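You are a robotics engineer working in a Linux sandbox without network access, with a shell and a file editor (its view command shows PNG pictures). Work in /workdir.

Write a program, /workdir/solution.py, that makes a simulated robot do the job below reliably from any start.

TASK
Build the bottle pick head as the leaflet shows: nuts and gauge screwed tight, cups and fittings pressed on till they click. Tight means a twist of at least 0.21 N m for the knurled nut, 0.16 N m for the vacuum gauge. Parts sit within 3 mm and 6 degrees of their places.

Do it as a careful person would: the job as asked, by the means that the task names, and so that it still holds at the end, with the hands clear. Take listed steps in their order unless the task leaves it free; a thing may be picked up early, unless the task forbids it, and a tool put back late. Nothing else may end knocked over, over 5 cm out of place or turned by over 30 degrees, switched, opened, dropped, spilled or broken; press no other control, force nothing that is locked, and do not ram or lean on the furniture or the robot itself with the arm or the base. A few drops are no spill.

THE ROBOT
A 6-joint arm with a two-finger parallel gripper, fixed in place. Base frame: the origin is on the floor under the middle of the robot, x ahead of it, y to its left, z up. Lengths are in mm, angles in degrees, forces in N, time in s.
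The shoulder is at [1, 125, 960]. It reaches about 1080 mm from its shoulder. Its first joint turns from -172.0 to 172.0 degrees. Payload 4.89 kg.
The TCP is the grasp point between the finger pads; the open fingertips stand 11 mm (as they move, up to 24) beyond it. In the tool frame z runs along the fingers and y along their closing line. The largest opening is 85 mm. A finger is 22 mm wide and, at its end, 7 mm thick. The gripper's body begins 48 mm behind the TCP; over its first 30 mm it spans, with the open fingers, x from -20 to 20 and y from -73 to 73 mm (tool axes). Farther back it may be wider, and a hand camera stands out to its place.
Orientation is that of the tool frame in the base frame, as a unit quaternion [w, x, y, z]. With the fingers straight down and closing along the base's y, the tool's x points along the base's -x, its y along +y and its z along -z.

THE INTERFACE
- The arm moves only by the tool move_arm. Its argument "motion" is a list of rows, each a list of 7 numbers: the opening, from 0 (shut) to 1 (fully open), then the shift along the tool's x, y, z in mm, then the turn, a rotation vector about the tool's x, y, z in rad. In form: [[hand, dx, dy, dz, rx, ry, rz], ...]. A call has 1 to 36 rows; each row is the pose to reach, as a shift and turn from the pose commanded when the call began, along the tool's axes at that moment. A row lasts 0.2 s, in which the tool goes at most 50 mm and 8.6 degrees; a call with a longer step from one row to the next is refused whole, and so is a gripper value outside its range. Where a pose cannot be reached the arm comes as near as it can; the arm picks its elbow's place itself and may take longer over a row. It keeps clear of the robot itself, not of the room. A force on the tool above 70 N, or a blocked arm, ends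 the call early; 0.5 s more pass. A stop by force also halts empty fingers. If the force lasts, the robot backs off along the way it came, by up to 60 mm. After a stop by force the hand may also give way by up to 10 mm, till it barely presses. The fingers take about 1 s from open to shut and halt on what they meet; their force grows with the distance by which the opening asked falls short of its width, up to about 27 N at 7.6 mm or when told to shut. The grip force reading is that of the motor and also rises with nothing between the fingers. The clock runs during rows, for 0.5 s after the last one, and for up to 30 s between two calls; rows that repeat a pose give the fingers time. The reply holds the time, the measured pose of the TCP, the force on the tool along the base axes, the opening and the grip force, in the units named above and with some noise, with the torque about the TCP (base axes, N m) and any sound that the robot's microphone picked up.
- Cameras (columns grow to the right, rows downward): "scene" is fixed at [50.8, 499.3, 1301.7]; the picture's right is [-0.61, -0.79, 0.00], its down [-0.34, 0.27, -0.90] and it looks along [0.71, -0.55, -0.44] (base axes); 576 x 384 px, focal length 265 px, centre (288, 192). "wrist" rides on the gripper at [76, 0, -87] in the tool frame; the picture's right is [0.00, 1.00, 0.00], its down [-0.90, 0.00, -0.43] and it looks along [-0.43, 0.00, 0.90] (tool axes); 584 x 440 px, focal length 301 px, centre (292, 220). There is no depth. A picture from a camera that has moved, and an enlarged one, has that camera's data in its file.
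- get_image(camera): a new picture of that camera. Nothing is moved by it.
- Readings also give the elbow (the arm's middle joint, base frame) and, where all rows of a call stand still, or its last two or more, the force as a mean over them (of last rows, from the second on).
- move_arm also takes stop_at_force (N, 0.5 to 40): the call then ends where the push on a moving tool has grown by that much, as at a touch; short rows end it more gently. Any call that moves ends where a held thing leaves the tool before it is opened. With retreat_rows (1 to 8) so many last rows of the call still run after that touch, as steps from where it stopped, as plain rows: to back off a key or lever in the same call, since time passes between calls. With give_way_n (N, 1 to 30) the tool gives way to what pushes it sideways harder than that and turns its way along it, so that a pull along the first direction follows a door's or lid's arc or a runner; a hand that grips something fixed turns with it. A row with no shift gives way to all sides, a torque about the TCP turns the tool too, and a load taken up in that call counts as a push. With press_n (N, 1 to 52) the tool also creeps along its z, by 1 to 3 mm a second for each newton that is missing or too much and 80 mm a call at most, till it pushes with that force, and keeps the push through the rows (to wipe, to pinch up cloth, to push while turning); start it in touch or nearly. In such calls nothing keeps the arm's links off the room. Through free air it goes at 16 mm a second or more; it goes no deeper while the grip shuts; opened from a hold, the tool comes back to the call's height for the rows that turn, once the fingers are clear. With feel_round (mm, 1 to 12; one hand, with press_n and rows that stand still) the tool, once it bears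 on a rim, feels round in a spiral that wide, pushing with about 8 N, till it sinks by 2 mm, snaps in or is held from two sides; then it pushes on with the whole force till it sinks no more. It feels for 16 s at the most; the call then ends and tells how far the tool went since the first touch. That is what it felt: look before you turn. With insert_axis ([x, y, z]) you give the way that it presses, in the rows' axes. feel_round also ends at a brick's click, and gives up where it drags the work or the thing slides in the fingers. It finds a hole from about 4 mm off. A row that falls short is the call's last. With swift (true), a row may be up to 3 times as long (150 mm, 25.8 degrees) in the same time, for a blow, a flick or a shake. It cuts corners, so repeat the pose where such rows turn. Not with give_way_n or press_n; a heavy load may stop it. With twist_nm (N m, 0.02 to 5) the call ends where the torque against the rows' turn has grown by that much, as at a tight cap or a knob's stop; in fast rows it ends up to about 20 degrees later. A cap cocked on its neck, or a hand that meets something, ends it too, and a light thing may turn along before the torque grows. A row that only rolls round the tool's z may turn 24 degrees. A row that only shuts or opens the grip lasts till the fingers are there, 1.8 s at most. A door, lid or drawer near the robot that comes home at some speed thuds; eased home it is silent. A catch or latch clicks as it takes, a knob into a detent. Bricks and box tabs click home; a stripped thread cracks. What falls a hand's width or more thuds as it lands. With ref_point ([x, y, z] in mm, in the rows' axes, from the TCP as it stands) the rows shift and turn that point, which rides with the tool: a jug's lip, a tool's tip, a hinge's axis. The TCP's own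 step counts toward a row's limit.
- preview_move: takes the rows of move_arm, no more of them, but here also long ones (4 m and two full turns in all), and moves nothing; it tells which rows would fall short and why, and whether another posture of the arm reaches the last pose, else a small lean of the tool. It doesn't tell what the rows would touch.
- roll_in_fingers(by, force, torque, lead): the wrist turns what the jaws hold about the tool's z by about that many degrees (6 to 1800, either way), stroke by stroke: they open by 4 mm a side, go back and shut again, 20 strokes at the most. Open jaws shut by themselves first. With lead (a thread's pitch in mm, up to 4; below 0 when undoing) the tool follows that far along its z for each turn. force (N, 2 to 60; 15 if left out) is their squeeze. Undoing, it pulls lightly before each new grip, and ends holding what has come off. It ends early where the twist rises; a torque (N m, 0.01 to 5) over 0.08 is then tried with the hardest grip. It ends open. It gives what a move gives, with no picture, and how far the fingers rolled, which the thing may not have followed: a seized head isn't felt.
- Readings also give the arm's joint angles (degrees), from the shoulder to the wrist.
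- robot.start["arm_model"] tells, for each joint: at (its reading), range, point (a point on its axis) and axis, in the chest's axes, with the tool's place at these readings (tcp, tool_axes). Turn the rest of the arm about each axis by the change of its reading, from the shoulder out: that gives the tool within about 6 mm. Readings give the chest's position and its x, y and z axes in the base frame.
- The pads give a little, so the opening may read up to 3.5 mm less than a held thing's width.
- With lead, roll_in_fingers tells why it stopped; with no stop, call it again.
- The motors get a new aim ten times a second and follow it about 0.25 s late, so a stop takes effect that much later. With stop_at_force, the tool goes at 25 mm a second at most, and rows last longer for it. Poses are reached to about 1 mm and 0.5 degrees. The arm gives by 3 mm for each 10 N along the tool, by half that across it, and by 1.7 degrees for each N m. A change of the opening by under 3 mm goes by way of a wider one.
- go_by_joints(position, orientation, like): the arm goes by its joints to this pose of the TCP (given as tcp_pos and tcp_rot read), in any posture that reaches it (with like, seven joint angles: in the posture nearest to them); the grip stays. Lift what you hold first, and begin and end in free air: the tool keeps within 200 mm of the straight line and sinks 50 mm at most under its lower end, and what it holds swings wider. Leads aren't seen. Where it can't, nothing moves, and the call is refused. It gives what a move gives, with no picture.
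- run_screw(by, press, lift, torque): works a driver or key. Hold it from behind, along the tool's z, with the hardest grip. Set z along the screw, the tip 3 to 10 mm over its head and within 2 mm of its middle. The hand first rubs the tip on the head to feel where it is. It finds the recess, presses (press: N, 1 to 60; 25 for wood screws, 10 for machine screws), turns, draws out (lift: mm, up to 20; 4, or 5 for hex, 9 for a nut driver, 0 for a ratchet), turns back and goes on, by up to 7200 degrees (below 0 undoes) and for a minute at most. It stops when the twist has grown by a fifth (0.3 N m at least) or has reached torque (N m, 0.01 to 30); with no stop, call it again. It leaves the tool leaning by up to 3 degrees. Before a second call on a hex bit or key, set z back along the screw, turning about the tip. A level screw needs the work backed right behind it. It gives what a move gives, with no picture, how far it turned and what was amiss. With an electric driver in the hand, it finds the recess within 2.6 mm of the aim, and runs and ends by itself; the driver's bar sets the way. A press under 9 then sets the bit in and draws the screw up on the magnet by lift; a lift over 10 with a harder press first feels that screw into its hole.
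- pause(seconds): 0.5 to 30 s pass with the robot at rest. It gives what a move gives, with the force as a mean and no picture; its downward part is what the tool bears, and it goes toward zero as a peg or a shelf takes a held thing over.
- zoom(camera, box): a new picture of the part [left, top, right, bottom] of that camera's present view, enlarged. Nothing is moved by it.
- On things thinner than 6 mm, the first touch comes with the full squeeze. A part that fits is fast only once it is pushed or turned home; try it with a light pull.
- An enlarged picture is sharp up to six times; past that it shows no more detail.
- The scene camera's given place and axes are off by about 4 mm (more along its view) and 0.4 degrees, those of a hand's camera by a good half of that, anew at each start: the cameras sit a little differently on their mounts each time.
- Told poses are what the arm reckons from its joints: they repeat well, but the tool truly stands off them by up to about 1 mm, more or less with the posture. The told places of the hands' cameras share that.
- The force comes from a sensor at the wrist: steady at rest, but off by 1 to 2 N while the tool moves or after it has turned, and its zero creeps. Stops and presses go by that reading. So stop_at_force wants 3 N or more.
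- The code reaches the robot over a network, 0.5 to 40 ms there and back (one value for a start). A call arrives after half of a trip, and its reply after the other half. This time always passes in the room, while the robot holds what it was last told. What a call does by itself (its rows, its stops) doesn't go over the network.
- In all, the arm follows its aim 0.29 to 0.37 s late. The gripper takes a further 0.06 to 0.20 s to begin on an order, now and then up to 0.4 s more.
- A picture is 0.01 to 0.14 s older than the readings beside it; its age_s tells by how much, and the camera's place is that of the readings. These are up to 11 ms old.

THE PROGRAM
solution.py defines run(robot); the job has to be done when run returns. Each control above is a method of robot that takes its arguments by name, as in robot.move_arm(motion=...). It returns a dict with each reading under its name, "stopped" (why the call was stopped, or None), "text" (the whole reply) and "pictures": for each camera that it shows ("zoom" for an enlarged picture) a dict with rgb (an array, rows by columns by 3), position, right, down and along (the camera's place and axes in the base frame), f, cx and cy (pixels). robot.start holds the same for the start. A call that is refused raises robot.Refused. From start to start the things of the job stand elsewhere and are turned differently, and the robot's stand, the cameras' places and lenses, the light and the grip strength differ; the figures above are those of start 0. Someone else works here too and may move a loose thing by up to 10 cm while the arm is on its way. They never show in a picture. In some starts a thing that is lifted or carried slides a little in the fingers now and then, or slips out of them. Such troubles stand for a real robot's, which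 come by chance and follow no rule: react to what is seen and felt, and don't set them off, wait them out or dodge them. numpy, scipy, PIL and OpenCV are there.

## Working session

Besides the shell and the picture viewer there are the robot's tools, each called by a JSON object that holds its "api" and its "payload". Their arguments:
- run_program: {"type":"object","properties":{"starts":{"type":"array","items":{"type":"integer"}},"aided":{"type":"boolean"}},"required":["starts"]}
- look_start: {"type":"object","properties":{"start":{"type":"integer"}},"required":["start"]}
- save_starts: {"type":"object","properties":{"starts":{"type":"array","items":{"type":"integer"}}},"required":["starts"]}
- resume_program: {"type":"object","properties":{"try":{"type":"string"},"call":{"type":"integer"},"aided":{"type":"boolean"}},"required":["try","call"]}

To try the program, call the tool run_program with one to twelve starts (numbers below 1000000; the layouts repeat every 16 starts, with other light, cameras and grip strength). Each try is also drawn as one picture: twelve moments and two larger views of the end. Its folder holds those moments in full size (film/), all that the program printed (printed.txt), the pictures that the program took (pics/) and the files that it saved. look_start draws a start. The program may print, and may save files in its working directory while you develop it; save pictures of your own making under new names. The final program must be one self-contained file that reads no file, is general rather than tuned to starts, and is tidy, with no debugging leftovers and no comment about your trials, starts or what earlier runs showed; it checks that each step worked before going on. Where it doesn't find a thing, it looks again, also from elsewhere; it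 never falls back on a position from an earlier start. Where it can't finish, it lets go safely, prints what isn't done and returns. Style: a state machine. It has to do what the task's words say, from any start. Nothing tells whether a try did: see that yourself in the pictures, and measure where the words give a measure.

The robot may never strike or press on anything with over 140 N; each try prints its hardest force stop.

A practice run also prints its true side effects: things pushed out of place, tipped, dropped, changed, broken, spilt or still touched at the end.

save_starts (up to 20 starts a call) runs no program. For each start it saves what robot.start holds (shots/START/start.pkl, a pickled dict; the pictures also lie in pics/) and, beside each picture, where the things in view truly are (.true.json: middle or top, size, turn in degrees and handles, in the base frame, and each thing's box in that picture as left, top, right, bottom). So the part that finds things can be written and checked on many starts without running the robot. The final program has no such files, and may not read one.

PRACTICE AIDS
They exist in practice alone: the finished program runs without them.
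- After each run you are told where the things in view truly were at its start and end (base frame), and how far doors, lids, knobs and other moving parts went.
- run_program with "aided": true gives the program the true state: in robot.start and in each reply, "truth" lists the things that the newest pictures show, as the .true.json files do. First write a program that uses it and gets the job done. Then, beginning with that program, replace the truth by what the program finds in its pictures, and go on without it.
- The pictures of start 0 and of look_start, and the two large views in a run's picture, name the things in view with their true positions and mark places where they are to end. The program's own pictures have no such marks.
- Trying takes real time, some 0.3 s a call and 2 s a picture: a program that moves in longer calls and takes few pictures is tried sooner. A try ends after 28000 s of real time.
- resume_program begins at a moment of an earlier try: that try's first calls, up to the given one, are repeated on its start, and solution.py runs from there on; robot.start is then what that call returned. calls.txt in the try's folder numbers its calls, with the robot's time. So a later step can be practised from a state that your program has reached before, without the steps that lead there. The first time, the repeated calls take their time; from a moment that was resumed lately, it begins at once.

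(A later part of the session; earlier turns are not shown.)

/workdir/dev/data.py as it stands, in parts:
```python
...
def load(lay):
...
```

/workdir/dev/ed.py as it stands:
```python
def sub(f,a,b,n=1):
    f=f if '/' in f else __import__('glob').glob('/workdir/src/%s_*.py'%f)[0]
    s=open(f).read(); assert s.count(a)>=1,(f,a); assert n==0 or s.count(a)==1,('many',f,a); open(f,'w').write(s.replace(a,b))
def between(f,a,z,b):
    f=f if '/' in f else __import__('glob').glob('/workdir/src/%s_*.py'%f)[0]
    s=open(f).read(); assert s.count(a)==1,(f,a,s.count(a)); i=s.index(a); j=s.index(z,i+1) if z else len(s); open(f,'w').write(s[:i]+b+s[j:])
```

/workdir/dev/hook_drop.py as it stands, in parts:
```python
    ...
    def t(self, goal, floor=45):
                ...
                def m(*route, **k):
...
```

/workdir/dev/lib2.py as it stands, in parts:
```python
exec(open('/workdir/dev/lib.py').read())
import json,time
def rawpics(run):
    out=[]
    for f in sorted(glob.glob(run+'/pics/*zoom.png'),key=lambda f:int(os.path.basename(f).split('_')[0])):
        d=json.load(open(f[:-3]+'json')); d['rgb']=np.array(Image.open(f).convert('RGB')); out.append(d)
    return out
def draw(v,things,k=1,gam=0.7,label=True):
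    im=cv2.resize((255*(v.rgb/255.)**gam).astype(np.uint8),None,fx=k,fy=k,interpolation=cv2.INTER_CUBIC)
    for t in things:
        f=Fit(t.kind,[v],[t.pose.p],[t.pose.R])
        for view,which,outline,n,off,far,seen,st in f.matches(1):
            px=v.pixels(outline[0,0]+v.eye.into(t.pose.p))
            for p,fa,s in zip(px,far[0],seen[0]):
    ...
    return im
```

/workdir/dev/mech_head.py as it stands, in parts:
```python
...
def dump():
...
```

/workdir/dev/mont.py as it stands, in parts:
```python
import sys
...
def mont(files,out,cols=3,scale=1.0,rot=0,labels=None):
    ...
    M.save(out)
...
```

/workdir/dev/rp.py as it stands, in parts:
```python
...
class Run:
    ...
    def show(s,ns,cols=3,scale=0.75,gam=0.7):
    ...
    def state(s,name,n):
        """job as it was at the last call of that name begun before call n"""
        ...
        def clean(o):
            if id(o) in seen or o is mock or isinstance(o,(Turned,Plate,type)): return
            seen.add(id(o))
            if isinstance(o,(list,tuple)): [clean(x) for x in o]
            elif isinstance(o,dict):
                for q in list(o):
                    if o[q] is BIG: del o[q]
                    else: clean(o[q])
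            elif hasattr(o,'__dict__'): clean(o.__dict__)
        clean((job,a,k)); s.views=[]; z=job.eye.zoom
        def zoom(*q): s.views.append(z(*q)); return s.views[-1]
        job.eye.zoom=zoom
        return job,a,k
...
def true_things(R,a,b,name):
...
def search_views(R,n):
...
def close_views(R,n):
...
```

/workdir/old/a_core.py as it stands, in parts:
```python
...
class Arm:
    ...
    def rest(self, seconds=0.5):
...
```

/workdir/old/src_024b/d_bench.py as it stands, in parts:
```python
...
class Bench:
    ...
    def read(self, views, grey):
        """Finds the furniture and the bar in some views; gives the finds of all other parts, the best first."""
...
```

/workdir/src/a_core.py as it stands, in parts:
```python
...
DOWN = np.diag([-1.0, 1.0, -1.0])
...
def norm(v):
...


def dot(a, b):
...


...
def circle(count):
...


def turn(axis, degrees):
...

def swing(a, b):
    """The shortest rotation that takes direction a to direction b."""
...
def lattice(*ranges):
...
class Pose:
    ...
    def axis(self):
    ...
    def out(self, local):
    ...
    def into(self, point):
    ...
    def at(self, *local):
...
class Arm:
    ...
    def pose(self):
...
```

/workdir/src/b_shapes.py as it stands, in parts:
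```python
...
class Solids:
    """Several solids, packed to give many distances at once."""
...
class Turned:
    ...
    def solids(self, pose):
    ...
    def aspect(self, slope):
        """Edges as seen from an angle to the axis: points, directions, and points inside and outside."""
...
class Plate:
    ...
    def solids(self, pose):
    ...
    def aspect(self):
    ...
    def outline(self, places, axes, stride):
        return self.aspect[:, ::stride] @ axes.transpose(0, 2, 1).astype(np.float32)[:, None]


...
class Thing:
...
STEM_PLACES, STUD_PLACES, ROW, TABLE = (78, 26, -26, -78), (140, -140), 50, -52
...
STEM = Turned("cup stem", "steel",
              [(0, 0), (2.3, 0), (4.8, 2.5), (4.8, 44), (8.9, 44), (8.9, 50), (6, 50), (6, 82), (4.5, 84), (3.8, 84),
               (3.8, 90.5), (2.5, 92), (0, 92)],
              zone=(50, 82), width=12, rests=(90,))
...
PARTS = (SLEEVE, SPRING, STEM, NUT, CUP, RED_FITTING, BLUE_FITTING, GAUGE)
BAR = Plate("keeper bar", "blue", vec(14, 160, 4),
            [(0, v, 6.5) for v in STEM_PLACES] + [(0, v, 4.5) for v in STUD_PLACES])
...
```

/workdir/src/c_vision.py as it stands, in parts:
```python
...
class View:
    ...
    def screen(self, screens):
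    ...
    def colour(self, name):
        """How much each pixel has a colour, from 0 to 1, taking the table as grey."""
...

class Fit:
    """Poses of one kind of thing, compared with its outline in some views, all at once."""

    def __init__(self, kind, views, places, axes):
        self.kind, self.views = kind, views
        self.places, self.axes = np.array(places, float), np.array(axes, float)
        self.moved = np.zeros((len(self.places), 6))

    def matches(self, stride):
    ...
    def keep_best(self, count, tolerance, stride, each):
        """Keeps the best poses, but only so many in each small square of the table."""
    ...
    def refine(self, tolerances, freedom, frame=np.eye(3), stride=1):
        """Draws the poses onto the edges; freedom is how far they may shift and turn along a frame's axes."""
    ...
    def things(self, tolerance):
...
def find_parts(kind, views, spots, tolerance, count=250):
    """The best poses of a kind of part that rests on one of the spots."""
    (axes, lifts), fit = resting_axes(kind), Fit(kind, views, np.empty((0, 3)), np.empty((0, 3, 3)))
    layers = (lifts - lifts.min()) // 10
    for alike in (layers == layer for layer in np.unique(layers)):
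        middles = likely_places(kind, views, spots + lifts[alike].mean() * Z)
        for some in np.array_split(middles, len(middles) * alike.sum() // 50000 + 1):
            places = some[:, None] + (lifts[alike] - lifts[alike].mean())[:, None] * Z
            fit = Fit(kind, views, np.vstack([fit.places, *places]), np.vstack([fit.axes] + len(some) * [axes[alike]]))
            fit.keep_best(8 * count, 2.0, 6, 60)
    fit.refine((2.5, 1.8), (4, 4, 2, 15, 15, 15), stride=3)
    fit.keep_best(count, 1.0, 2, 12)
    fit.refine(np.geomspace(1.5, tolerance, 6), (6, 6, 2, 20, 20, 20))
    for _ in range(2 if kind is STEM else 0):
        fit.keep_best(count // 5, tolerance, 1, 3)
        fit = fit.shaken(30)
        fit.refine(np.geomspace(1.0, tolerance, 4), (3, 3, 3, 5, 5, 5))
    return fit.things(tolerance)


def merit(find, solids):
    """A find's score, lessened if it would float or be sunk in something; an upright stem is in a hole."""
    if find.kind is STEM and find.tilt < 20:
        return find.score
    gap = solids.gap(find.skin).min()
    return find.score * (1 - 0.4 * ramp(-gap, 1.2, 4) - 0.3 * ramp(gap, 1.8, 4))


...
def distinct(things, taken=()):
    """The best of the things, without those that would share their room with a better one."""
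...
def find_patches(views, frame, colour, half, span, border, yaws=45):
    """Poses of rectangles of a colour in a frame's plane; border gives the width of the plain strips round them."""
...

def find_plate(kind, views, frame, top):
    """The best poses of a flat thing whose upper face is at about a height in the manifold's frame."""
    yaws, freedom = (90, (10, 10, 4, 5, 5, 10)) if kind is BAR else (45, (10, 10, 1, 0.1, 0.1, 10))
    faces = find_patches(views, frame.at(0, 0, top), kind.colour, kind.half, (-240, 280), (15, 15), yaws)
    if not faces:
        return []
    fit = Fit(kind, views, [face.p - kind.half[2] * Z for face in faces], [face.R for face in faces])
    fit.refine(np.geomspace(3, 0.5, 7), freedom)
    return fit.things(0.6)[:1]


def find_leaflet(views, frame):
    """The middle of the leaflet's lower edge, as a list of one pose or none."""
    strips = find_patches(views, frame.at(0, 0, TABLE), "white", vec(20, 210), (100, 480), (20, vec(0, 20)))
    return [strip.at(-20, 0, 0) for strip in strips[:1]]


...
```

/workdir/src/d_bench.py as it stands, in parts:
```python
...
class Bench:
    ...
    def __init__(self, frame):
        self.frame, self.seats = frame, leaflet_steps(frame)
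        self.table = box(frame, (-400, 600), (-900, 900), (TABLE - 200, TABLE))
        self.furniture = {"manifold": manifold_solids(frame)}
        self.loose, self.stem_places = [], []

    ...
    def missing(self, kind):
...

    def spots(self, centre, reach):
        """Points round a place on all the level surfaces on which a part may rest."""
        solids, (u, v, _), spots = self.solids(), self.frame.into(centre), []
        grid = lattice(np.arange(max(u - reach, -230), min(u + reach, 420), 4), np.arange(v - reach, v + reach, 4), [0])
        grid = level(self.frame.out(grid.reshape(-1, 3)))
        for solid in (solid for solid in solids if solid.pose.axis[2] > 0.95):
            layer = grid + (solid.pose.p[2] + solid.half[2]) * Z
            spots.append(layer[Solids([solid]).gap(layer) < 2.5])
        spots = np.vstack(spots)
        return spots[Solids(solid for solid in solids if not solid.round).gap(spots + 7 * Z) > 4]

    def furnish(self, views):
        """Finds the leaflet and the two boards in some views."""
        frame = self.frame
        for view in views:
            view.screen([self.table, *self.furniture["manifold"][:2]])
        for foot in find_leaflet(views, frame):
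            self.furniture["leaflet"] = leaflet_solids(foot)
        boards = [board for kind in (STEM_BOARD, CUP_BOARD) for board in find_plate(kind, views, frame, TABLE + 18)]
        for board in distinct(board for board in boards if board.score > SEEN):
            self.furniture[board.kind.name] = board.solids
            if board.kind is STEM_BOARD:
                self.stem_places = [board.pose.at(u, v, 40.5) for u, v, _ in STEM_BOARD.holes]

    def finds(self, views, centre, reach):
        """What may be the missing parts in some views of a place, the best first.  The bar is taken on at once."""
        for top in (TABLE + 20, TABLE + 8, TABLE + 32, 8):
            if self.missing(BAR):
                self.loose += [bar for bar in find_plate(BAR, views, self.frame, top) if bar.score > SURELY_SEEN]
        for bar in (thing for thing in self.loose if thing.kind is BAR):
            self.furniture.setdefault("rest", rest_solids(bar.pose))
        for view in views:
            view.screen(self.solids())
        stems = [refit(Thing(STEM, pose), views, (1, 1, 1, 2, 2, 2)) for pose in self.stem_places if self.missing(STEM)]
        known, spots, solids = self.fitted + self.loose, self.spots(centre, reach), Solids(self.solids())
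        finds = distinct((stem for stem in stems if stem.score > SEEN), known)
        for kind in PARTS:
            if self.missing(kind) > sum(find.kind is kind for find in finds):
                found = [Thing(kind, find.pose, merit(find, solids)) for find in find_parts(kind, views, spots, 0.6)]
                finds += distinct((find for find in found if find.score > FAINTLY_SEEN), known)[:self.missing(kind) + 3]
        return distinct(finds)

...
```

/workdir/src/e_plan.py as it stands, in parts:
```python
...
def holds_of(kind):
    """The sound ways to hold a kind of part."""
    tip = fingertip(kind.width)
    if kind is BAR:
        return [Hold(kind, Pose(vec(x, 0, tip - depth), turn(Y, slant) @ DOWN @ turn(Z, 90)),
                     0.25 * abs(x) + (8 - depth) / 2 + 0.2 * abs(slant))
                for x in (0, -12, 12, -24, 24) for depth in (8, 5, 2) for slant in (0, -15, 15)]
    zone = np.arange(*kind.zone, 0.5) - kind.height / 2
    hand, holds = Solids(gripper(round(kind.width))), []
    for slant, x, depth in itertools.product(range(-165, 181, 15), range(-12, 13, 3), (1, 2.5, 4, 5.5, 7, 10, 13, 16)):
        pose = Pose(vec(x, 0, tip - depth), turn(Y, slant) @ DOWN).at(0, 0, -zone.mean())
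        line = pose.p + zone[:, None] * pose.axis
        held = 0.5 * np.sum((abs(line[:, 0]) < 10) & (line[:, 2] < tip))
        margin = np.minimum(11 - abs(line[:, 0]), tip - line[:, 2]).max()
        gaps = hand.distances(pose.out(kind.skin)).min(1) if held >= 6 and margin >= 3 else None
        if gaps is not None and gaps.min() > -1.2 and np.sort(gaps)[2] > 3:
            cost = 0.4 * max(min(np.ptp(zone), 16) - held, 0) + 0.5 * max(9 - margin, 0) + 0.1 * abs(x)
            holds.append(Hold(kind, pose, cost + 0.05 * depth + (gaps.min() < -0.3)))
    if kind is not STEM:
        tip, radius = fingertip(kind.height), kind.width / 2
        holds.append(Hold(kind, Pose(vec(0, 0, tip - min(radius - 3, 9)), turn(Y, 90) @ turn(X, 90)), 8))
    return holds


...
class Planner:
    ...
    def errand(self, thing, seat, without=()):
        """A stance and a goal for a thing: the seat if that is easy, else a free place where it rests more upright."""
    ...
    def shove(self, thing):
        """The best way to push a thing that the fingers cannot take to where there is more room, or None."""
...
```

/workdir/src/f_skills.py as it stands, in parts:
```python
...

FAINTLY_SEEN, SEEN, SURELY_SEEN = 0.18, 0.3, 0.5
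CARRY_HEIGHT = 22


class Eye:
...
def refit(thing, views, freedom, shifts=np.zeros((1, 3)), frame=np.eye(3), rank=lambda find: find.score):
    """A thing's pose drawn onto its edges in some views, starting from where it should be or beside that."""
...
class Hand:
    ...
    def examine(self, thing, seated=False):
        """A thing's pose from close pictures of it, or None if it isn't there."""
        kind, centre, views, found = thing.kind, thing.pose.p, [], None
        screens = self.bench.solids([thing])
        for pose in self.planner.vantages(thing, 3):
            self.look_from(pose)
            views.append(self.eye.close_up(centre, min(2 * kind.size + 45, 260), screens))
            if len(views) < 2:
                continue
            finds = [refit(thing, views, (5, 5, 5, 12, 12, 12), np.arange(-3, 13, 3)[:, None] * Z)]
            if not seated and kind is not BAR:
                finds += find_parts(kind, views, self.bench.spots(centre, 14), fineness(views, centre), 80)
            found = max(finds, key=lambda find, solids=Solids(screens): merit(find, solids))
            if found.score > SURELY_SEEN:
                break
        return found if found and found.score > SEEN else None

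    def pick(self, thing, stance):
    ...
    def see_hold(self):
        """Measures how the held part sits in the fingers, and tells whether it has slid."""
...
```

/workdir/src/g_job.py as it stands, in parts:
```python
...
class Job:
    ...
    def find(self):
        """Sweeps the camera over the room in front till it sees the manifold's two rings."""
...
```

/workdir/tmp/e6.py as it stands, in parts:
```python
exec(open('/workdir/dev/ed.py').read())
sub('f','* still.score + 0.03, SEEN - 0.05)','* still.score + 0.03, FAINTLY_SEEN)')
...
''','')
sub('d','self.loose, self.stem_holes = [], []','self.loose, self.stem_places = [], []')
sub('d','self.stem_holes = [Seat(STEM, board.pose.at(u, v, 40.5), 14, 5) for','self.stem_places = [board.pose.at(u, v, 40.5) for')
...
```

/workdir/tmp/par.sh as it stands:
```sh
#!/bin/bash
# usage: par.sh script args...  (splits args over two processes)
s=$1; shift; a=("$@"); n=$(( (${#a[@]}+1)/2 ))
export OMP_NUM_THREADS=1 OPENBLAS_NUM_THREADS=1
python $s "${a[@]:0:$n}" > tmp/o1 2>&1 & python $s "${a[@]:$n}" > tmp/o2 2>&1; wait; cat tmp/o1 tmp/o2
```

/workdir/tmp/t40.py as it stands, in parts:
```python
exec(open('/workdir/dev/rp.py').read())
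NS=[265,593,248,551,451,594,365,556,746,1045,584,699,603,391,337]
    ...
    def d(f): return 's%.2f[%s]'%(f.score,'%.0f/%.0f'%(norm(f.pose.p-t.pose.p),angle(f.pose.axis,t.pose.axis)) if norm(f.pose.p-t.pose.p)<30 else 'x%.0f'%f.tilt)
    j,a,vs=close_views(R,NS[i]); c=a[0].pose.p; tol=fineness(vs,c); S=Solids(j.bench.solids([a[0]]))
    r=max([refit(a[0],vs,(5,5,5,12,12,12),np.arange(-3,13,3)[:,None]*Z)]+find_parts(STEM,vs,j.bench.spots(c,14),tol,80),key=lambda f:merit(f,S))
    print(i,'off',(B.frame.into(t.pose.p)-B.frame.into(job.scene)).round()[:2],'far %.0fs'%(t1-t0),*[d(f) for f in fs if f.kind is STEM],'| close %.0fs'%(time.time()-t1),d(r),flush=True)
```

View /workdir/tmp/m.png

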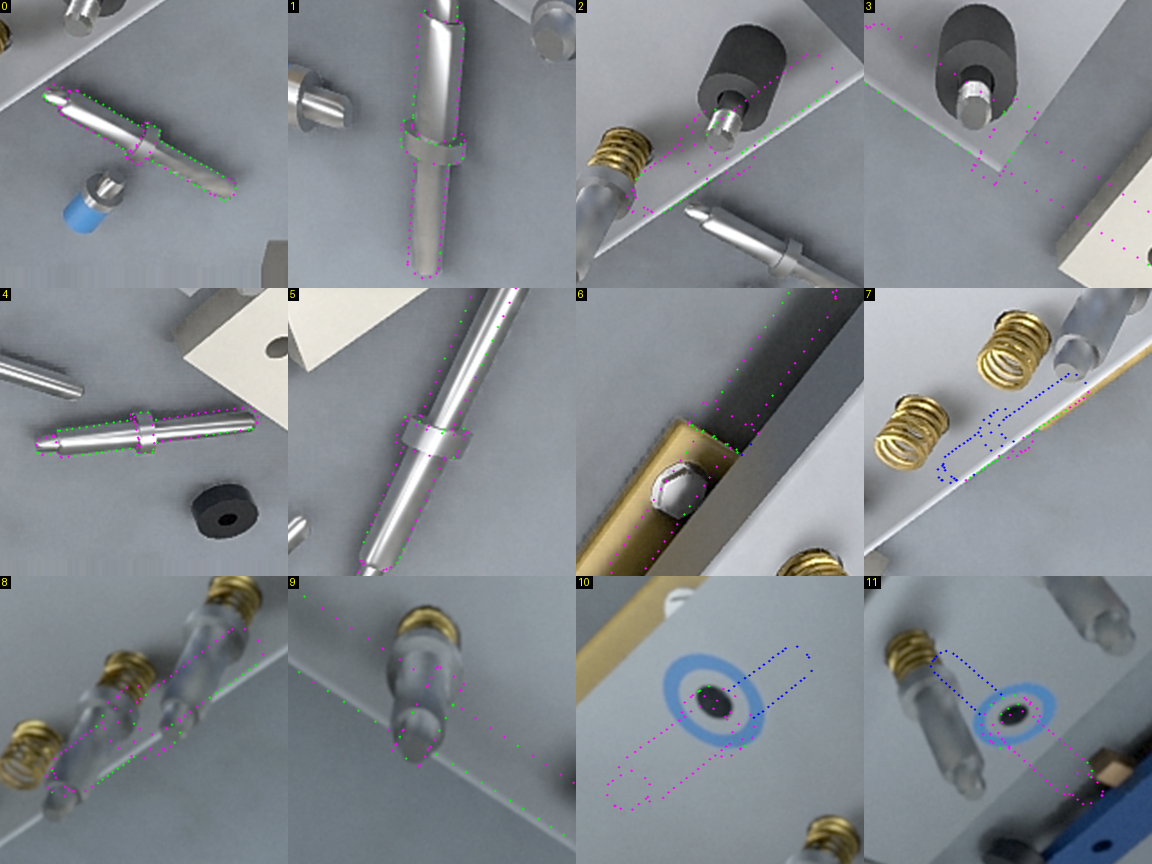

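```bash
cd /workdir && python - <<'E'
exec(open('dev/ed.py').read())
sub('c','''    if find.kind is STEM and find.tilt < 20:
        return find.score
''','')
sub('c','''; an upright stem is in a hole."""''','''."""''')
sub('d','''    def spots(self, centre, reach):
        """Points round a place on all the level surfaces on which a part may rest."""''','''    def spots(self, kind, centre, reach):
        """Points round a place on all the level surfaces on which a kind of part may rest."""''')
sub('d','''if solid.pose.axis[2] > 0.95):''','''if solid.pose.axis[2] > 0.95 and solid.half[1] > kind.size / 4.4):''')
between('d','        stems = [refit(Thing(STEM, pose)','        return distinct(finds)','''        known, solids = self.fitted + self.loose, Solids(self.solids())
        stems = [find_stem(hole, views) for hole in self.stem_holes if self.missing(STEM)]
        finds = distinct((stem for stem in stems if stem.score > SEEN), known)
        for kind in PARTS:
            if self.missing(kind) > sum(find.kind is kind for find in finds):
                found = find_parts(kind, views, self.spots(kind, centre, reach), 0.6)
                found = [Thing(kind, find.pose, merit(find, solids)) for find in found]
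                finds += distinct((find for find in found if find.score > FAINTLY_SEEN), known)[:self.missing(kind) + 3]
''')
sub('d','''self.stem_places = [board.pose.at(u, v, 40.5) for''','''self.stem_holes = [board.pose.at(u, v, 4) for''')
sub('d','self.loose, self.stem_places','self.loose, self.stem_holes')
sub('c','''def merit(find, solids):''','''def find_stem(hole, views):
    """The best pose of a stem that stands in a hole of its board, upright or askew."""
    poses = [Pose(hole.p, swing(Z, Z + lean * spoke)).at(0, 0, 36.5) for lean in (0, 0.08, 0.16) for spoke in circle(12)]
    fit = Fit(STEM, views, [pose.p for pose in poses], [pose.R for pose in poses])
    fit.refine(np.geomspace(2, 0.6, 8), (1, 1, 1, 2, 2, 2))
    return fit.things(0.6)[0]


def merit(find, solids):''')
sub('f','self.bench.spots(centre, 14)','self.bench.spots(kind, centre, 14)')
sub('c','''    return fit.things(tolerance)


def find_stem''','''    return fit.things(tolerance)[:count]


def find_stem''')
sub('/workdir/dev/rp.py','''        clean((job,a,k));''','''        if job.bench and not hasattr(job.bench,'stem_holes'): job.bench.stem_holes=[q.at(0,0,-36.5) for q in job.bench.stem_places]
        clean((job,a,k));''')
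sub('/workdir/tmp/t40.py','j.bench.spots(c,14)','j.bench.spots(STEM,c,14)')
sub('/workdir/tmp/t40.py','c=a[0].pose.p;','a=[min(fs+[a[0]],key=lambda f:norm(f.pose.p-t.pose.p)+3*(f is a[0]))]; c=a[0].pose.p;')
E
sed -i 's/    return fit.things(tolerance)\[:count\]/    fit.keep_best(count, tolerance, 1, 12)\n    return fit.things(tolerance)/' src/c_vision.py
time tmp/par.sh tmp/t40.py $(seq 0 14)
```

```text
0 off [ 99. -34.] far 14s s0.53[3/0] s0.26[x91] s0.25[16/24] s0.24[x95] | close 2s s0.70[3/0]
1 off [ 7. 37.] far 9s s0.34[3/176] s0.27[x89] s0.23[x84] s0.21[x3] | close 1s s0.43[1/0]
2 off [139. -76.] far 14s s0.43[0/2] s0.23[x77] s0.23[x18] s0.20[x164] | close 1s s0.58[1/2]
3 off [24. 51.] far 10s s0.34[2/1] s0.32[x97] s0.28[x146] s0.19[x21] s0.18[x157] | close 1s s0.42[2/0]
4 off [172. -95.] far 18s s0.54[2/2] s0.30[x103] s0.29[x94] s0.21[x69] | close 1s s0.67[2/1]
5 off [ 24. -16.] far 16s s0.61[1/1] s0.30[x95] s0.27[x82] s0.25[x157] | close 1s s0.67[1/1]
6 off [ 87. -28.] far 12s s0.34[x98] s0.26[x83] s0.21[x91] s0.20[x151] | close 1s s0.48[2/0]
7 off [ 1. 43.] far 14s s0.46[1/1] s0.44[x92] s0.30[x154] s0.23[x106] s0.19[x74] | close 2s s0.57[1/0]
8 off [-14.  90.] far 11s s0.51[1/1] s0.39[x86] s0.38[x100] s0.21[x152] | close 1s s0.65[1/0]
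9 off [4. 3.] far 12s s0.49[2/1] s0.34[x85] s0.25[x99] s0.23[x150] | close 1s s0.64[2/0]
10 off [ 82. -73.] far 18s s0.54[2/0] s0.37[x96] s0.34[x95] s0.33[x167] | close 1s s0.57[2/1]
11 off [-33.  57.] far 15s s0.54[1/1] s0.30[x102] s0.26[x169] s0.23[x81] | close 2s s0.61[1/1]
12 off [-6. 35.] far 10s s0.68[x10] s0.46[2/1] s0.30[x101] s0.29[x169] | close 1s s0.51[2/0]
13 off [-41.  19.] far 1s s0.66[1/0] | close 1s s0.54[1/0]
14 off [-17.  21.] far 1s s0.62[1/0] | close 1s s0.54[1/0]
real	2m2.244s
user	3m19.529s
sys	0m2.450s
```

```bash
cd /workdir && grep -H -A7 -E "FORCED DROP keeper|keeper bar slipped" runs/02[3456]*/log.txt | grep -E "keeper|bar " | cut -c1-210 | sed 's/runs.//; s/.log.txt//' | head -70
```

```text
025_start85: 1329 #556 TROUBLE put the keeper bar slipped out of the fingers
025_start85- 1363 #573    examine bar [-92.2  -3.9 -40.9] tilt 2 s0.76 -> [-0.  -0.1  0.1] tilt 3 s0.59 
025_start91:  894 #414 FORCED DROP keeper bar [ 37.  -10.2  94.6]
025_start91:  897 #416 TROUBLE put the keeper bar slipped out of the fingers
025_start91-  927 #433    examine bar [  0.2 -10.9   3.8] tilt 0 s0.76 -> [-0.4 -0.4  0.6] tilt 0 s0.62 
025_start91-  927 #433 PLAN bar [ -0.2 -11.3   4.4] tilt 0 s0.62 cost 9.6 lean 0 hold [-12.    0.   21.9] slant 0 open 41 -> SEAT 
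025_start91:  941 #440 TROUBLE put the keeper bar slipped out of the fingers
025_start91-  970 #457    examine bar [-1.1 -8.6  3.8] tilt 0 s0.75 -> [-0.4 -0.2  0.6] tilt 0 s0.60 
025_start91-  970 #457 PLAN bar [-1.5 -8.7  4.4] tilt 0 s0.60 cost 13.2 lean 0 hold [-12.    0.   21.9] slant 0 open 35 -> SEAT 
025_start91- 1009 #475    examine bar [50. -0. 32.] tilt 0 s0.00 -> [ 0.5 -0.1 -0. ] tilt 0 s0.38 
025_start93: 1027 #473 FORCED DROP keeper bar [-123.6   21.8   -4.7]
025_start93: 1030 #475 TROUBLE put the keeper bar slipped out of the fingers
025_start93- 1062 #492    examine bar [-122.3   21.9  -36.6] tilt 0 s0.78 -> [-0.1 -0.3  0.6] tilt 0 s0.65 
025_start93- 1062 #492 PLAN bar [-122.4   21.7  -36. ] tilt 0 s0.65 cost 0.6 lean 0 hold [ 0.   0.  15.9] slant 0 open 41 -> SEAT 
025_start93- 1104 #510    examine bar [50. -0. 32.] tilt 0 s0.00 -> [ 0.3  0.5 -0.2] tilt 0 s0.44 
025_start94:  775 #356 FORCED DROP keeper bar [49.1 -0.9 94.6]
025_start94:  778 #358 TROUBLE put the keeper bar slipped out of the fingers
025_start94-  922 #435 survey nut [-49.5 270.5 -44.7] tilt 2 s0.77; cup [-147.  -322.9  -36.8] tilt 1 s0.67; fitting [-70.9  -6.5 -33.4] tilt 0 s0.65; cup [ -54.9 -465.9  -37.2] tilt 1 s0.62; cup [
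025_start94- 1052 #499 survey nut [-49.8 270.7 -44.7] tilt 2 s0.74; fitting [-70.8  -6.4 -33.6] tilt 1 s0.67; cup [ -54.9 -465.8  -36.9] tilt 1 s0.65; cup [-147.1 -322.9  -36.9] tilt 1 s0.64; cup [
025_start94- 1180 #563 survey nut [-49.7 270.4 -44.7] tilt 0 s0.78; fitting [-70.7  -6.3 -33.6] tilt 1 s0.68; nut [ 24.5 454.5 -44.7] tilt 1 s0.65; cup [ -55.1 -465.9  -37.2] tilt 1 s0.65; cup [-14
026_start103: 1467 #645 TROUBLE pick the keeper bar slipped out of the fingers
026_start103- 1492 #662    examine bar [-114.     0.1  -35.6] tilt 0 s0.79 -> [-0.   0.2 -0.3] tilt 0 s0.68 
026_start103- 1492 #662 PLAN bar [-114.1    0.2  -35.8] tilt 0 s0.68 cost 0.7 lean 0 hold [ 0.   0.  15.9] slant 0 open 41 -> SEAT 
026_start103: 1508 #668 FORCED DROP keeper bar [50.  0. 96.]
026_start103- 1527 #676    examine bar [50.  0. 32.] tilt 0 s0.00 -> [ 0.1  0.3 -0.3] tilt 0 s0.49 
026_start104: 2841 #1243 FORCED DROP keeper bar [-29.5 -15.   61.6]
026_start104- 2859 #1251    examine bar [50.  0. 32.] tilt 0 s0.00 -> None 
026_start104- 3040 #1336 survey nut [-169.9   84.1  -45.5] tilt 0 s0.66; cup [  31.8 -459.8  -37.6] tilt 1 s0.61; cup [-180.9  -57.1  -37.9] tilt 1 s0.61; fitting [ 182.7 -221.5  -34.2] tilt 5 s0.5
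```

```bash
cd /workdir && grep -H -E "slipped|slid=True" runs/02[23456]*/log.txt | sed 's/runs.//; s/.log.txt//' | awk '{print $1,$4,$5,$7,$8}' | grep -v hold | grep -v ^025 | sort | uniq -c; echo; for f in runs/025*/log.txt; do awk -v f=$f '/FORCED/{c=NR} /slipped/{ if (NR-c>4) print f,$0}' $f; done | cut -c1-120; python - <<'E'
exec(open('/workdir/dev/rp.py').read())
R=Run(104); print(true_things(R,1250,1265,'bar')); R.show([n for n in R.files if 1243<n<1266][:9],3,.7)
E
```

```text
      1 022_start78: TROUBLE put keeper bar
      1 022_start83: TROUBLE put knurled nut
      1 024_start71: TROUBLE put suction cup
      2 024_start79: TROUBLE put coil spring
      1 024_start84: TROUBLE put cup stem
      1 026_start103: TROUBLE pick keeper bar
      1 026_start104: TROUBLE put coil spring
      1 026_start111: TROUBLE put cup stem

runs/025_start85/log.txt   126 #67 TROUBLE put the spacer sleeve slipped out of the fingers
runs/025_start85/log.txt  1329 #556 TROUBLE put the keeper bar slipped out of the fingers
runs/025_start91/log.txt   941 #440 TROUBLE put the keeper bar slipped out of the fingers
runs/025_start92/log.txt   229 #115 TROUBLE put the spacer sleeve slipped out of the fingers
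[{'name': 'keeper bar', 'centre': [679.0, 34.0, 762.0], 'size': [320.0, 28.0, 8.0], 'yaw': -88.0, 'tilt': 8, 'foot_top_z': [740.0, 784.0]}]
```

View /workdir/tmp/m.png

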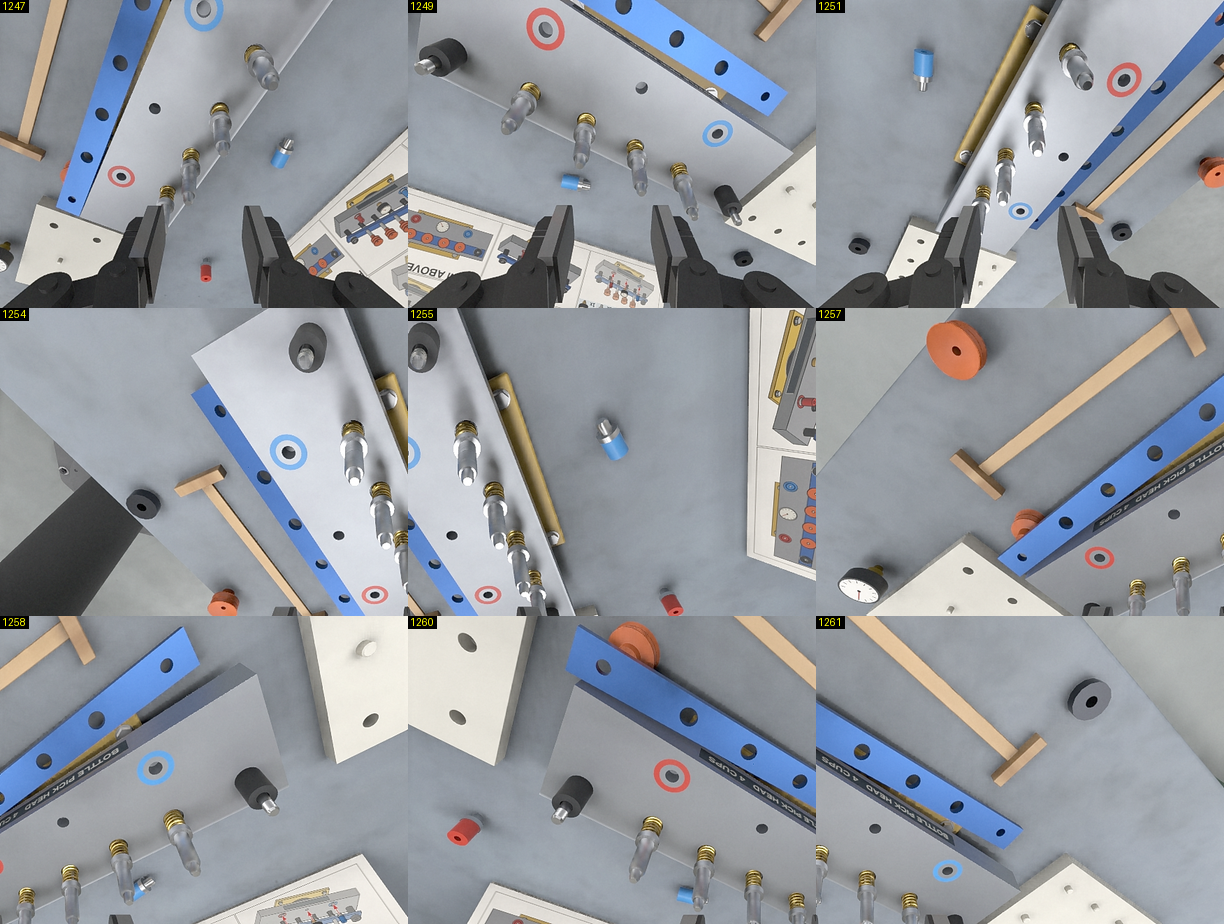

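```bash
cd /workdir && python - <<'E'
exec(open('dev/ed.py').read())
between('c','def find_plate(kind, views, frame, top):','def find_leaflet','''def find_board(kind, views, frame):
    """The best pose of a board on the table, as a list of one thing or none."""
    faces = find_patches(views, frame.at(0, 0, TABLE + kind.height), kind.colour, kind.half, (-240, 280), (15, 15))
    if not faces:
        return []
    fit = Fit(kind, views, [face.p - kind.half[2] * Z for face in faces], [face.R for face in faces])
    fit.refine(np.geomspace(3, 0.5, 7), (10, 10, 1, 0.1, 0.1, 10))
    return fit.things(0.6)[:1]


def find_bar(views, frame):
    """The best pose of the bar, which may lie askew on other things, as a list of one thing or none."""
    leans = np.array([turn(X, pitch) @ turn(Y, roll) for pitch in range(-24, 25, 3) for roll in range(-60, 91, 30)])
    shifts, found = lattice((-7, 0, 7), (-24, -12, 0, 12, 24), (-9, -4, 1)).reshape(-1, 3), []
    for top in (20, 8, 34, 60, 48, 76, 92, 110, 130):
        faces = find_patches(views, frame.at(0, 0, TABLE + top), BAR.colour, BAR.half, (-240, 280), (15, 15), 90)[:4]
        if faces:
            fit = Fit(BAR, views, np.repeat(np.vstack([face.out(shifts) for face in faces]), len(leans), 0),
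                      np.vstack([face.R @ leans for face in faces for _ in shifts]))
            fit.keep_best(600, 3.0, 3, 600)
            fit.refine(np.geomspace(4, 0.5, 8), (10, 10, 6, 5, 10, 10))
            found = sorted(found + fit.things(0.6)[:1], key=lambda bar: -bar.score)
            if found[0].score > SURELY_SEEN + 0.15:
                break
    return [Thing(BAR, Pose(bar.pose.p, bar.pose.R if bar.pose.axis[2] > 0 else bar.pose.R @ DOWN), bar.score)
            for bar in found[:1] if bar.score > SEEN + 0.1]


''')
sub('b','''        return self.aspect[:, ::stride] @ axes.transpose(0, 2, 1).astype(np.float32)[:, None]''','''        """For poses in a camera's frame, the edges of the face that is turned to the camera, in its axes."""
        axes = np.where(dot(axes[:, :, 2], places)[:, None, None] < 0, axes, axes @ DOWN)
        return self.aspect[:, ::stride] @ axes.transpose(0, 2, 1).astype(np.float32)[:, None]''')
sub('d','find_plate(kind, views, frame, TABLE + 18)','find_board(kind, views, frame)')
between('d','        for top in (TABLE + 20','        for bar in (thing for','''        if self.missing(BAR) > 0:
            for view in views:
                view.screen(self.solids())
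            self.loose += find_bar(views, self.frame)
''')
sub('d','''                found = [Thing(kind, find.pose, merit(find, solids)) for find in found]''','''                found = [Thing(kind, find.pose, merit(find, solids) * self.credit(find)) for find in found]''')
sub('d','''    def finds(self, views''','''    def credit(self, find):
        """How far a find is believed, given the close looks that found no such thing there."""
        return 0.7 ** sum(other.kind is find.kind and norm(other.pose.p - find.pose.p) < 12 for other in self.refuted)

    def finds(self, views''')
sub('d','self.loose, self.stem_holes = [], []','self.loose, self.refuted, self.stem_holes = [], [], []')
sub('f','''        return found if found and found.score > SEEN else None
''','''        if found and found.score > SEEN:
            return found
        self.bench.refuted.append(thing)
        return None
''')
sub('f','''FAINTLY_SEEN, SEEN, SURELY_SEEN = 0.18, 0.3, 0.5
''','')
sub('c','''class Fit:''','''FAINTLY_SEEN, SEEN, SURELY_SEEN = 0.18, 0.3, 0.5


class Fit:''')
sub('e','''0.25 * abs(x) + (8 - depth) / 2 + 0.2 * abs(slant))
                for x in (0, -12, 12, -24, 24) for depth in (8, 5, 2)''','''0.25 * abs(x) + (12 - depth) / 2 + 0.2 * abs(slant))
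                for x in (0, -12, 12, -24, 24) for depth in (12, 8, 5, 2)''')
sub('/workdir/dev/rp.py','''        clean((job,a,k));''','''        if job.bench and not hasattr(job.bench,'refuted'): job.bench.refuted=[]
        clean((job,a,k));''')
E
cat > tmp/t42.py <<'E'
exec(open('/workdir/dev/rp.py').read())
for a in sys.argv[1:]:
    s,n=map(int,a.split(':')); R=Run(s); job,views=search_views(R,n); B=job.bench; t0=time.time()
    for f in find_bar(views,B.frame):
        print(a,B.frame.into(f.pose.p).round(1),'tilt %.1f s%.2f %.0fs'%(f.tilt,f.score,time.time()-t0),[(B.frame.into(t['centre']).round(),t['tilt']) for t in true_things(R,n-8,n+8,'keeper bar')][:1])
        B.loose.append(f); p=job.planner.errand(f,job.seat); print('   ',p and (p[0].cost,p[0].hold.pose.p,p[1] is job.seat))
        if not p: q=job.planner.shove(f); print('   shove',q and (q.cost,q.shift@B.frame.R,B.frame.into(q.pose.p),q.pose.axis@B.frame.R))
E
python tmp/t42.py 104:1256 85:566 91:425 93:485 103:655; cat tmp/t8.py; cat dev/data.py
```

```text
104:1256 [-41.4 -16.4 -30.7] tilt 7.3 s0.63 38s [(array([-42., -15., -30.]), 8)]
    None
   shove (np.float64(11.49657830699376), array([ -0., -24.,   0.]), array([-50.52, 159.6 , -22.61]), array([ 0.37, -0.  , -0.93]))
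85:566 [-92.1  -3.9 -41. ] tilt 2.5 s0.76 5s [(array([-91.,  -5., -41.]), 3)]
    (np.float64(5.891021684633416), array([ 0.  ,  0.  , 21.89]), True)
91:425 [  0.2 -10.9   3.8] tilt 0.5 s0.76 8s [(array([  1., -11.,   4.]), 180)]
    (np.float64(13.974747277481988), array([-12.  ,   0.  ,  21.89]), True)
93:485 [-122.3   21.9  -36.5] tilt 0.4 s0.78 5s [(array([-124.,   21.,  -36.]), 0)]
    (np.float64(2.0808270964841995), array([ 0.  ,  0.  , 11.89]), True)
103:655 [-114.     0.1  -35.6] tilt 0.3 s0.79 5s [(array([-115.,    1.,  -36.]), 0)]
    (np.float64(0.9143246767642963), array([ 0.  ,  0.  , 11.89]), True)
exec(open('dev/data.py').read())
for lay in map(int,sys.argv[1:]):
    T,V,S,M,P,solids=furnish(lay); t0=time.time(); spots=all_spots(M,solids); allf=[]; tm=[time.time()-t0]
    for k in PARTS:
        t0=time.time()
        if k is STEM:
            f=Fit(k,S,[P[1].out([60,v,41]) for v in STEM_PLACES],[np.eye(3)]*4); f.refine((1.5,1,.7,.6),(1,1,1,2,2,2)); f=f.things(0.6)
        else: f=find_parts(k,S,spots,0.6)
        allf+=distinct(f[:150]); tm.append(time.time()-t0)
    D=distinct(allf); print('L',lay,np.round(tm,1))
    pickle.dump([(PARTS.index(t.kind),t.pose.p,t.pose.R,t.score) for t in D],open(RUNS[lay]+'/found.pkl','wb'))
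    for k in PARTS:
        o=[]
        for t in [t for t in D if t.kind is k][:k.count+1]:
            tr=[u for u in T if u['name']==k.name and norm(u['centre']-t.pose.p)<12]
            o.append('%.2f'%t.score+('(%.1f,%d/%d)'%(norm(tr[0]['centre']-t.pose.p),t.tilt,tr[0]['tilt']) if tr else '?%s%d'%(M.into(t.pose.p).round().astype(int).tolist(),t.tilt)))
        print('  ',k.name.split()[-1][:6],' '.join(o).replace(', ',','))
exec(open('/workdir/dev/lib2.py').read()); exec(open('/workdir/tmp/ring.py').read())
RUNS={int(r.split('start')[1])%16:r for r in glob.glob('/workdir/runs/019_*')+glob.glob('/workdir/runs/020_*')}
def load(lay):
    run=RUNS[lay]
    L=pickle.load(open(run+'/log.pkl','rb')); P=rawpics(run); x0=L['cal']; obs=[]
    if os.path.exists(run+'/x.npy'): x=np.load(run+'/x.npy')
    else:
        for d,(tag,w) in zip(P,L['pics']):
            if tag not in('survey','find','cal'): continue
            v=View(d,x0[:6],None,85,[])
            for j in (0,1):
                C=x0[6+3*j:9+3*j]
                if v.inside(v.project(C),25):
                    c,r,e=fit_circle(v,redness(v)*(2*j-1),C,13.9,6)
                    if abs(r-13.9)<0.5 and e<0.25: obs.append((j,v,v.project(c),v.scale(C)))
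        def res(x):
            o=[]
            for j,v,uv,s in obs:
                v.remount(x[:6]); o.append((v.project(x[6+3*j:9+3*j])-uv)/s*(1 if s>3 else 0.4))
            return np.r_[np.ravel(o),x[:3]*0.03,x[3:6]*0.4,(x[8]-x[11])*0.3]
        x=least_squares(res,x0).x; np.save(run+'/x.npy',x); print(lay,len(obs),'x0',x0[[0,1,2,3,4,5,8,11]],'x',x[[0,1,2,3,4,5,8,11]],res(x)[:-7].std().round(3))
    b,r=x[6:9],x[9:12]; M=Pose((b+r)/2,turn(Z,heading(b-r)-90))
    grey=np.median(np.array([d['rgb'][::8,::8] for d,(tag,w) in zip(P,L['pics']) if tag=='survey']).reshape(-1,3),0)
    V=[View(d,x[:6],grey,w,[Bench(M).table]+manifold_solids(M)[:2]) for d,(tag,w) in zip(P,L['pics'])]
    for v,(tag,w) in zip(V,L['pics']): v.tag=tag
    T=[]
    for t in sum(L['truth'][::-1],[]):
        if not any(t['name']==u['name'] and norm(vec(*t['centre'])-u['centre'])<6 for u in T): T.append(t)
    return T,V,M
def ortho(views,M,us,vs,h,fn):
    pts=M.out(lattice(us,vs,[h])[:,:,0]); acc=0; n=1e-6
    for v in views:
        px,idx,seen=v.locate(v.eye.into(pts)); im=np.atleast_3d(sample(fn(v),px)).astype(float)
        acc=acc+im*seen[...,None]; n=n+seen[...,None]
    return acc/n,n[...,0]
def furnish(lay):
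    T,V,M=load(lay); S=[v for v in V if v.tag=='survey']; f=RUNS[lay]+'/furn.pkl'
    if not os.path.exists(f):
        P=[find_plate(k,S,M,TABLE+top)[0].pose for k,top in ((BAR,20),(STEM_BOARD,18),(CUP_BOARD,18))]
        P.append(find_leaflet(S,M)[0])
        pickle.dump([(p.p,p.R) for p in P],open(f,'wb')); return furnish(lay)
    P=[Pose(*q) for q in pickle.load(open(f,'rb'))]
    solids=[Bench(M).table]+manifold_solids(M)+BAR.solids(P[0])+rest_solids(P[0])+STEM_BOARD.solids(P[1])+CUP_BOARD.solids(P[2])+leaflet_solids(P[3])
    for v in V: v.screens=v.screens[3:]+[s for s in solids if not s.round]
    return T,V,S,M,P,Solids(solids)
def all_spots(M,solids):
    spots=M.out(lattice(np.arange(-215,300,4),np.arange(-620,620,4),TABLE+vec(0,8,19,52)).reshape(-1,3))
    spots=spots[solids.gap(spots)<2.5]
    return spots[solids.gap(spots+7*Z)>4]
```

```bash
cd /workdir && python - <<'E'
exec(open('dev/ed.py').read())
sub('c','SURELY_SEEN + 0.15','SURELY_SEEN + 0.1')
sub('c','''            for bar in found[:1] if bar.score > SEEN + 0.1]''','''            for bar in found[:1]]''')
sub('d','''            self.loose += find_bar(views, self.frame)''','''            self.loose += [bar for bar in find_bar(views, self.frame) if bar.score * self.credit(bar) > SEEN + 0.1]''')
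E
cat dev/lib.py | head -8; cat > tmp/t43.py <<'E'
# regression of examine / see_hold: prints scores by kind
exec(open('/workdir/dev/rp.py').read())
out={}
for s in sys.argv[1:]:
    R=Run(s)
    for nm,n,_ in R.snaps:
        if nm=='Hand.examine':
            job,a,k=R.state(nm,n); j,a,vs=close_views(R,n)
            if len(vs)<2: continue
            it=iter(vs); job.hand.look_from=lambda *a,**k:0; job.eye.close_up=lambda *a:next(it); job.hand.planner.vantages=lambda *a:[0]*len(vs)
            r=job.hand.examine(*a,**k); out[s,n]=(('seated ' if k else 'loose ')+a[0].kind.name,r.score if r else 0,r and r.pose.p,r and r.pose.axis)
        if nm=='Hand.see_hold':
            job,a,k=R.state(nm,n); F=[]; _r=refit
            def refit(*a,**k): F.append(_r(*a,**k)); return F[-1]
            sl=job.hand.see_hold(); refit=_r; h=job.hand.hold
            out[s,n]=('hold '+h.kind.name,max(f.score for f in F) if sl else F[0].score,h.pose.p,h.pose.axis)
pickle.dump(out,open('tmp/reg_%s_%s.pkl'%(os.environ['TAG'],sys.argv[1]),'wb'))
E
cat > tmp/cmp.py <<'E'
import pickle,glob,sys,numpy as np
A,B=[{k:v for f in glob.glob('tmp/reg_%s_*.pkl'%t) for k,v in pickle.load(open(f,'rb')).items()} for t in sys.argv[1:3]]
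for nm in sorted({v[0] for v in A.values()}):
    ks=[k for k in A if A[k][0]==nm and k in B and (A[k][1] or B[k][1])]
    if not ks: continue
    a,b=(np.array([D[k][1] for k in ks]) for D in (A,B))
    bad=[(k,round(A[k][1],2),round(B[k][1],2)) for k in ks if A[k][2] is None or B[k][2] is None or np.linalg.norm(A[k][2]-B[k][2])>1.2 or abs(A[k][3]@B[k][3])<.997]
    print('%-26s n%3d mean %.2f %.2f min %.2f %.2f'%(nm,len(ks),a.mean(),b.mean(),a.min(),b.min()),str(bad).replace('np.float64',''))
E
```

```text
import sys,pickle,glob,os
sys.path.insert(0,'/workdir/dev')
for _f in sorted(glob.glob('/workdir/src/*.py')): exec(compile(open(_f).read(),_f,'exec'))
from mont import mont
from PIL import Image
np.set_printoptions(suppress=True,linewidth=200,precision=2)
def toview(d):
    v=View.__new__(View); v.__dict__.update(d)
```

```bash
cd /workdir && sed -i "s#glob.glob('/workdir/src/\*.py')#glob.glob(os.environ.get('SRC','/workdir/src')+'/*.py')#" dev/lib.py && export OMP_NUM_THREADS=1 OPENBLAS_NUM_THREADS=1 && (SRC=old/src_0800 TAG=old python tmp/t43.py 65 66 70 72 79 90 > tmp/o1 2>&1 & TAG=new python tmp/t43.py 65 66 70 72 79 90 > tmp/o2 2>&1; wait); cat tmp/o1 tmp/o2; python tmp/cmp.py old new
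```

```text
hold blue air fitting      n  7 mean 0.45 0.45 min 0.36 0.40 []
hold coil spring           n 34 mean 0.54 0.54 min 0.39 0.39 []
hold cup stem              n 25 mean 0.41 0.43 min 0.34 0.22 [(('66', 292), (0.38), (0.22))]
hold keeper bar            n  6 mean 0.38 0.38 min 0.30 0.30 []
hold knurled nut           n 18 mean 0.52 0.52 min 0.42 0.42 []
hold red air fitting       n  7 mean 0.48 0.48 min 0.43 0.43 []
hold spacer sleeve         n 12 mean 0.52 0.52 min 0.36 0.36 []
hold suction cup           n 33 mean 0.47 0.49 min 0.21 0.31 []
hold vacuum gauge          n  7 mean 0.48 0.45 min 0.35 0.38 []
loose blue air fitting     n  7 mean 0.62 0.62 min 0.50 0.51 []
loose coil spring          n 38 mean 0.64 0.64 min 0.46 0.46 []
loose cup stem             n 32 mean 0.53 0.58 min 0.44 0.50 []
loose keeper bar           n  9 mean 0.63 0.63 min 0.58 0.58 []
loose knurled nut          n 18 mean 0.68 0.68 min 0.52 0.52 []
loose red air fitting      n  7 mean 0.67 0.68 min 0.53 0.57 []
loose spacer sleeve        n 13 mean 0.77 0.77 min 0.59 0.59 []
loose suction cup          n 36 mean 0.69 0.68 min 0.61 0.57 []
loose vacuum gauge         n 13 mean 0.61 0.63 min 0.47 0.51 []
seated blue air fitting    n  6 mean 0.66 0.66 min 0.56 0.56 []
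seated coil spring         n 33 mean 0.61 0.61 min 0.49 0.49 []
seated cup stem            n 24 mean 0.51 0.57 min 0.45 0.51 []
seated keeper bar          n  6 mean 0.42 0.42 min 0.38 0.38 []
seated knurled nut         n 24 mean 0.72 0.72 min 0.63 0.63 []
seated red air fitting     n  6 mean 0.69 0.69 min 0.65 0.65 []
seated spacer sleeve       n 12 mean 0.78 0.78 min 0.74 0.74 []
seated suction cup         n 24 mean 0.65 0.70 min 0.51 0.52 []
seated vacuum gauge        n 12 mean 0.69 0.70 min 0.61 0.61 []
```

```bash
cd /workdir && cat > tmp/t44.py <<'E'
exec(open('/workdir/dev/rp.py').read())
ims=[]
for a in sys.argv[1:]:
    s,n=map(int,a.split(':')); R=Run(s); job,a,k=R.state('see_hold',n); F=[]; _r=refit
    def refit(*a,**k): F.append(_r(*a,**k)); return F[-1]
    print(job.hand.see_hold(),[round(f.score,2) for f in F]); refit=_r; v=R.views[0]
    ims+=[draw(v,F[:1]),np.dstack([(255*v.colour(F[0].kind.colour)).astype(np.uint8)]*3)]
mont(ims,'tmp/m.png',2,.8)
E
python tmp/t44.py 66:292
```

```text
False [np.float64(0.22), np.float64(0.19), np.float64(0.17), np.float64(0.28), np.float64(0.44), np.float64(0.32), np.float64(0.27), np.float64(0.22)]
```

View /workdir/tmp/m.png

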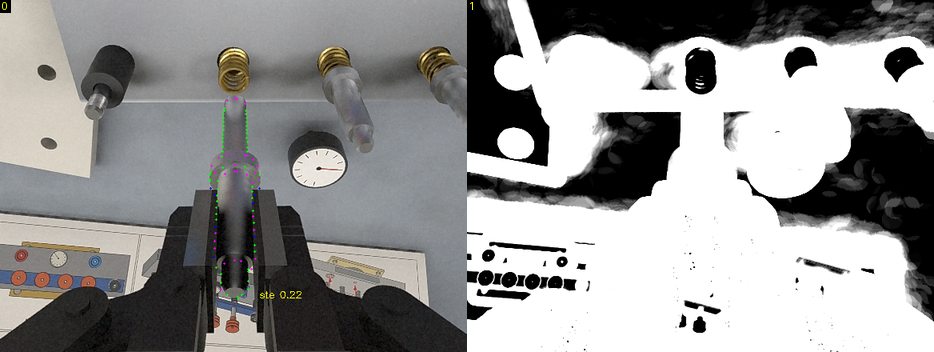

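```bash
cd /workdir && cat lg; grep -H TROUBLE runs/026*/log.txt | grep -v -E "forced|no longer" | sed 's/runs.026_start//; s/.log.txt//' | cut -c1-170; grep -B6 -A8 "TROUBLE shove" runs/026_start100/log.txt | cut -c1-200 | head -40
```

```text
#!/bin/bash
# lg start from to [width]
d=$(ls -d /workdir/runs/*_start$1 | tail -1)
awk -v a=${2:-0} -v b=${3:-99999} '{n=substr($2,2)+0} n>=a&&n<=b' $d/log.txt | cut -c7- | sed -E 's/ +/ /g; s/\[ /[/g; s/ \]/]/g' | cut -c1-${4:-170}
100:  491 #216 TROUBLE shove the arm did not get where it should (out of reach)
103:  318 #149 TROUBLE check the spacer sleeve did not stay on its seat
103:  457 #215 TROUBLE pick the coil spring seems to have moved
103: 1467 #645 TROUBLE pick the keeper bar slipped out of the fingers
104:  262 #125 TROUBLE put the coil spring sits badly in the fingers
104:  408 #195 TROUBLE put the coil spring slipped out of the fingers
105: 1256 #567 TROUBLE pick the arm did not get where it should (stopped in row 9: the force on the tool changed by as much as was asked; the commanded pose now lies on t
111:  153 #78 TROUBLE pick the spacer sleeve seems to have moved
111: 1044 #472 TROUBLE put the cup stem slipped out of the fingers
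97:  302 #147 TROUBLE pick the coil spring seems to have moved
  420 #193 SEARCH [50. 77. 55.]: spring [-28.3 -67.5 -32. ] tilt 78 s0.22; spring [104.   75.2 -44.5] tilt 88 s0.22; spring [-27.8  71.2 -31.4] tilt 58 s0.21 
  434 #199    examine spring [-28.3 -67.5 -32. ] tilt 78 s0.22 -> None 
  450 #205    examine spring [104.   75.2 -44.5] tilt 88 s0.22 -> [0.2 0.1 2.3] tilt 85 s0.38 
  463 #211    examine spring [104.2  75.2 -42.3] tilt 85 s0.38 -> [-0.1 -0.8 -2.4] tilt 88 s0.41 
  463 #211 PLAN spring [104.1  74.4 -44.7] tilt 88 s0.41 shove (12s)
  463 #211    SHOVE [27.6 66.5  0. ] lean 40 cost 5.0 
  491 #216 TROUBLE shove the arm did not get where it should (out of reach)
  559 #254    examine fitting [-106.5 -331.5  -32.7] tilt 2 s0.42 -> [ 0.7 -2.1 -0.6] tilt 0 s0.63 
  575 #260    examine spring [ 82.3  79.8 -31.4] tilt 87 s0.40 -> None 
  584 #264    examine cup [ -92.5 -184.5  -35.5] tilt 87 s0.39 -> [-1.8 -1.2  0.2] tilt 88 s0.58 
  597 #270    examine stem [267.2 224.   -9.4] tilt 154 s0.29 -> None 
  610 #276    examine stem [253.8 227.3  -6.3] tilt 166 s0.29 -> None 
  626 #282    examine spring [135.6 352.6 -39.9] tilt 3 s0.28 -> [ 4.7 10.2  0.5] tilt 24 s0.33 
  641 #288    examine spring [ 82.1  58.9 -31.9] tilt 84 s0.26 -> None 
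  650 #292    examine gauge [-189.  -173.6  -33.5] tilt 34 s0.23 -> [ 5.4 -0.3  1.3] tilt 1 s0.64 
```

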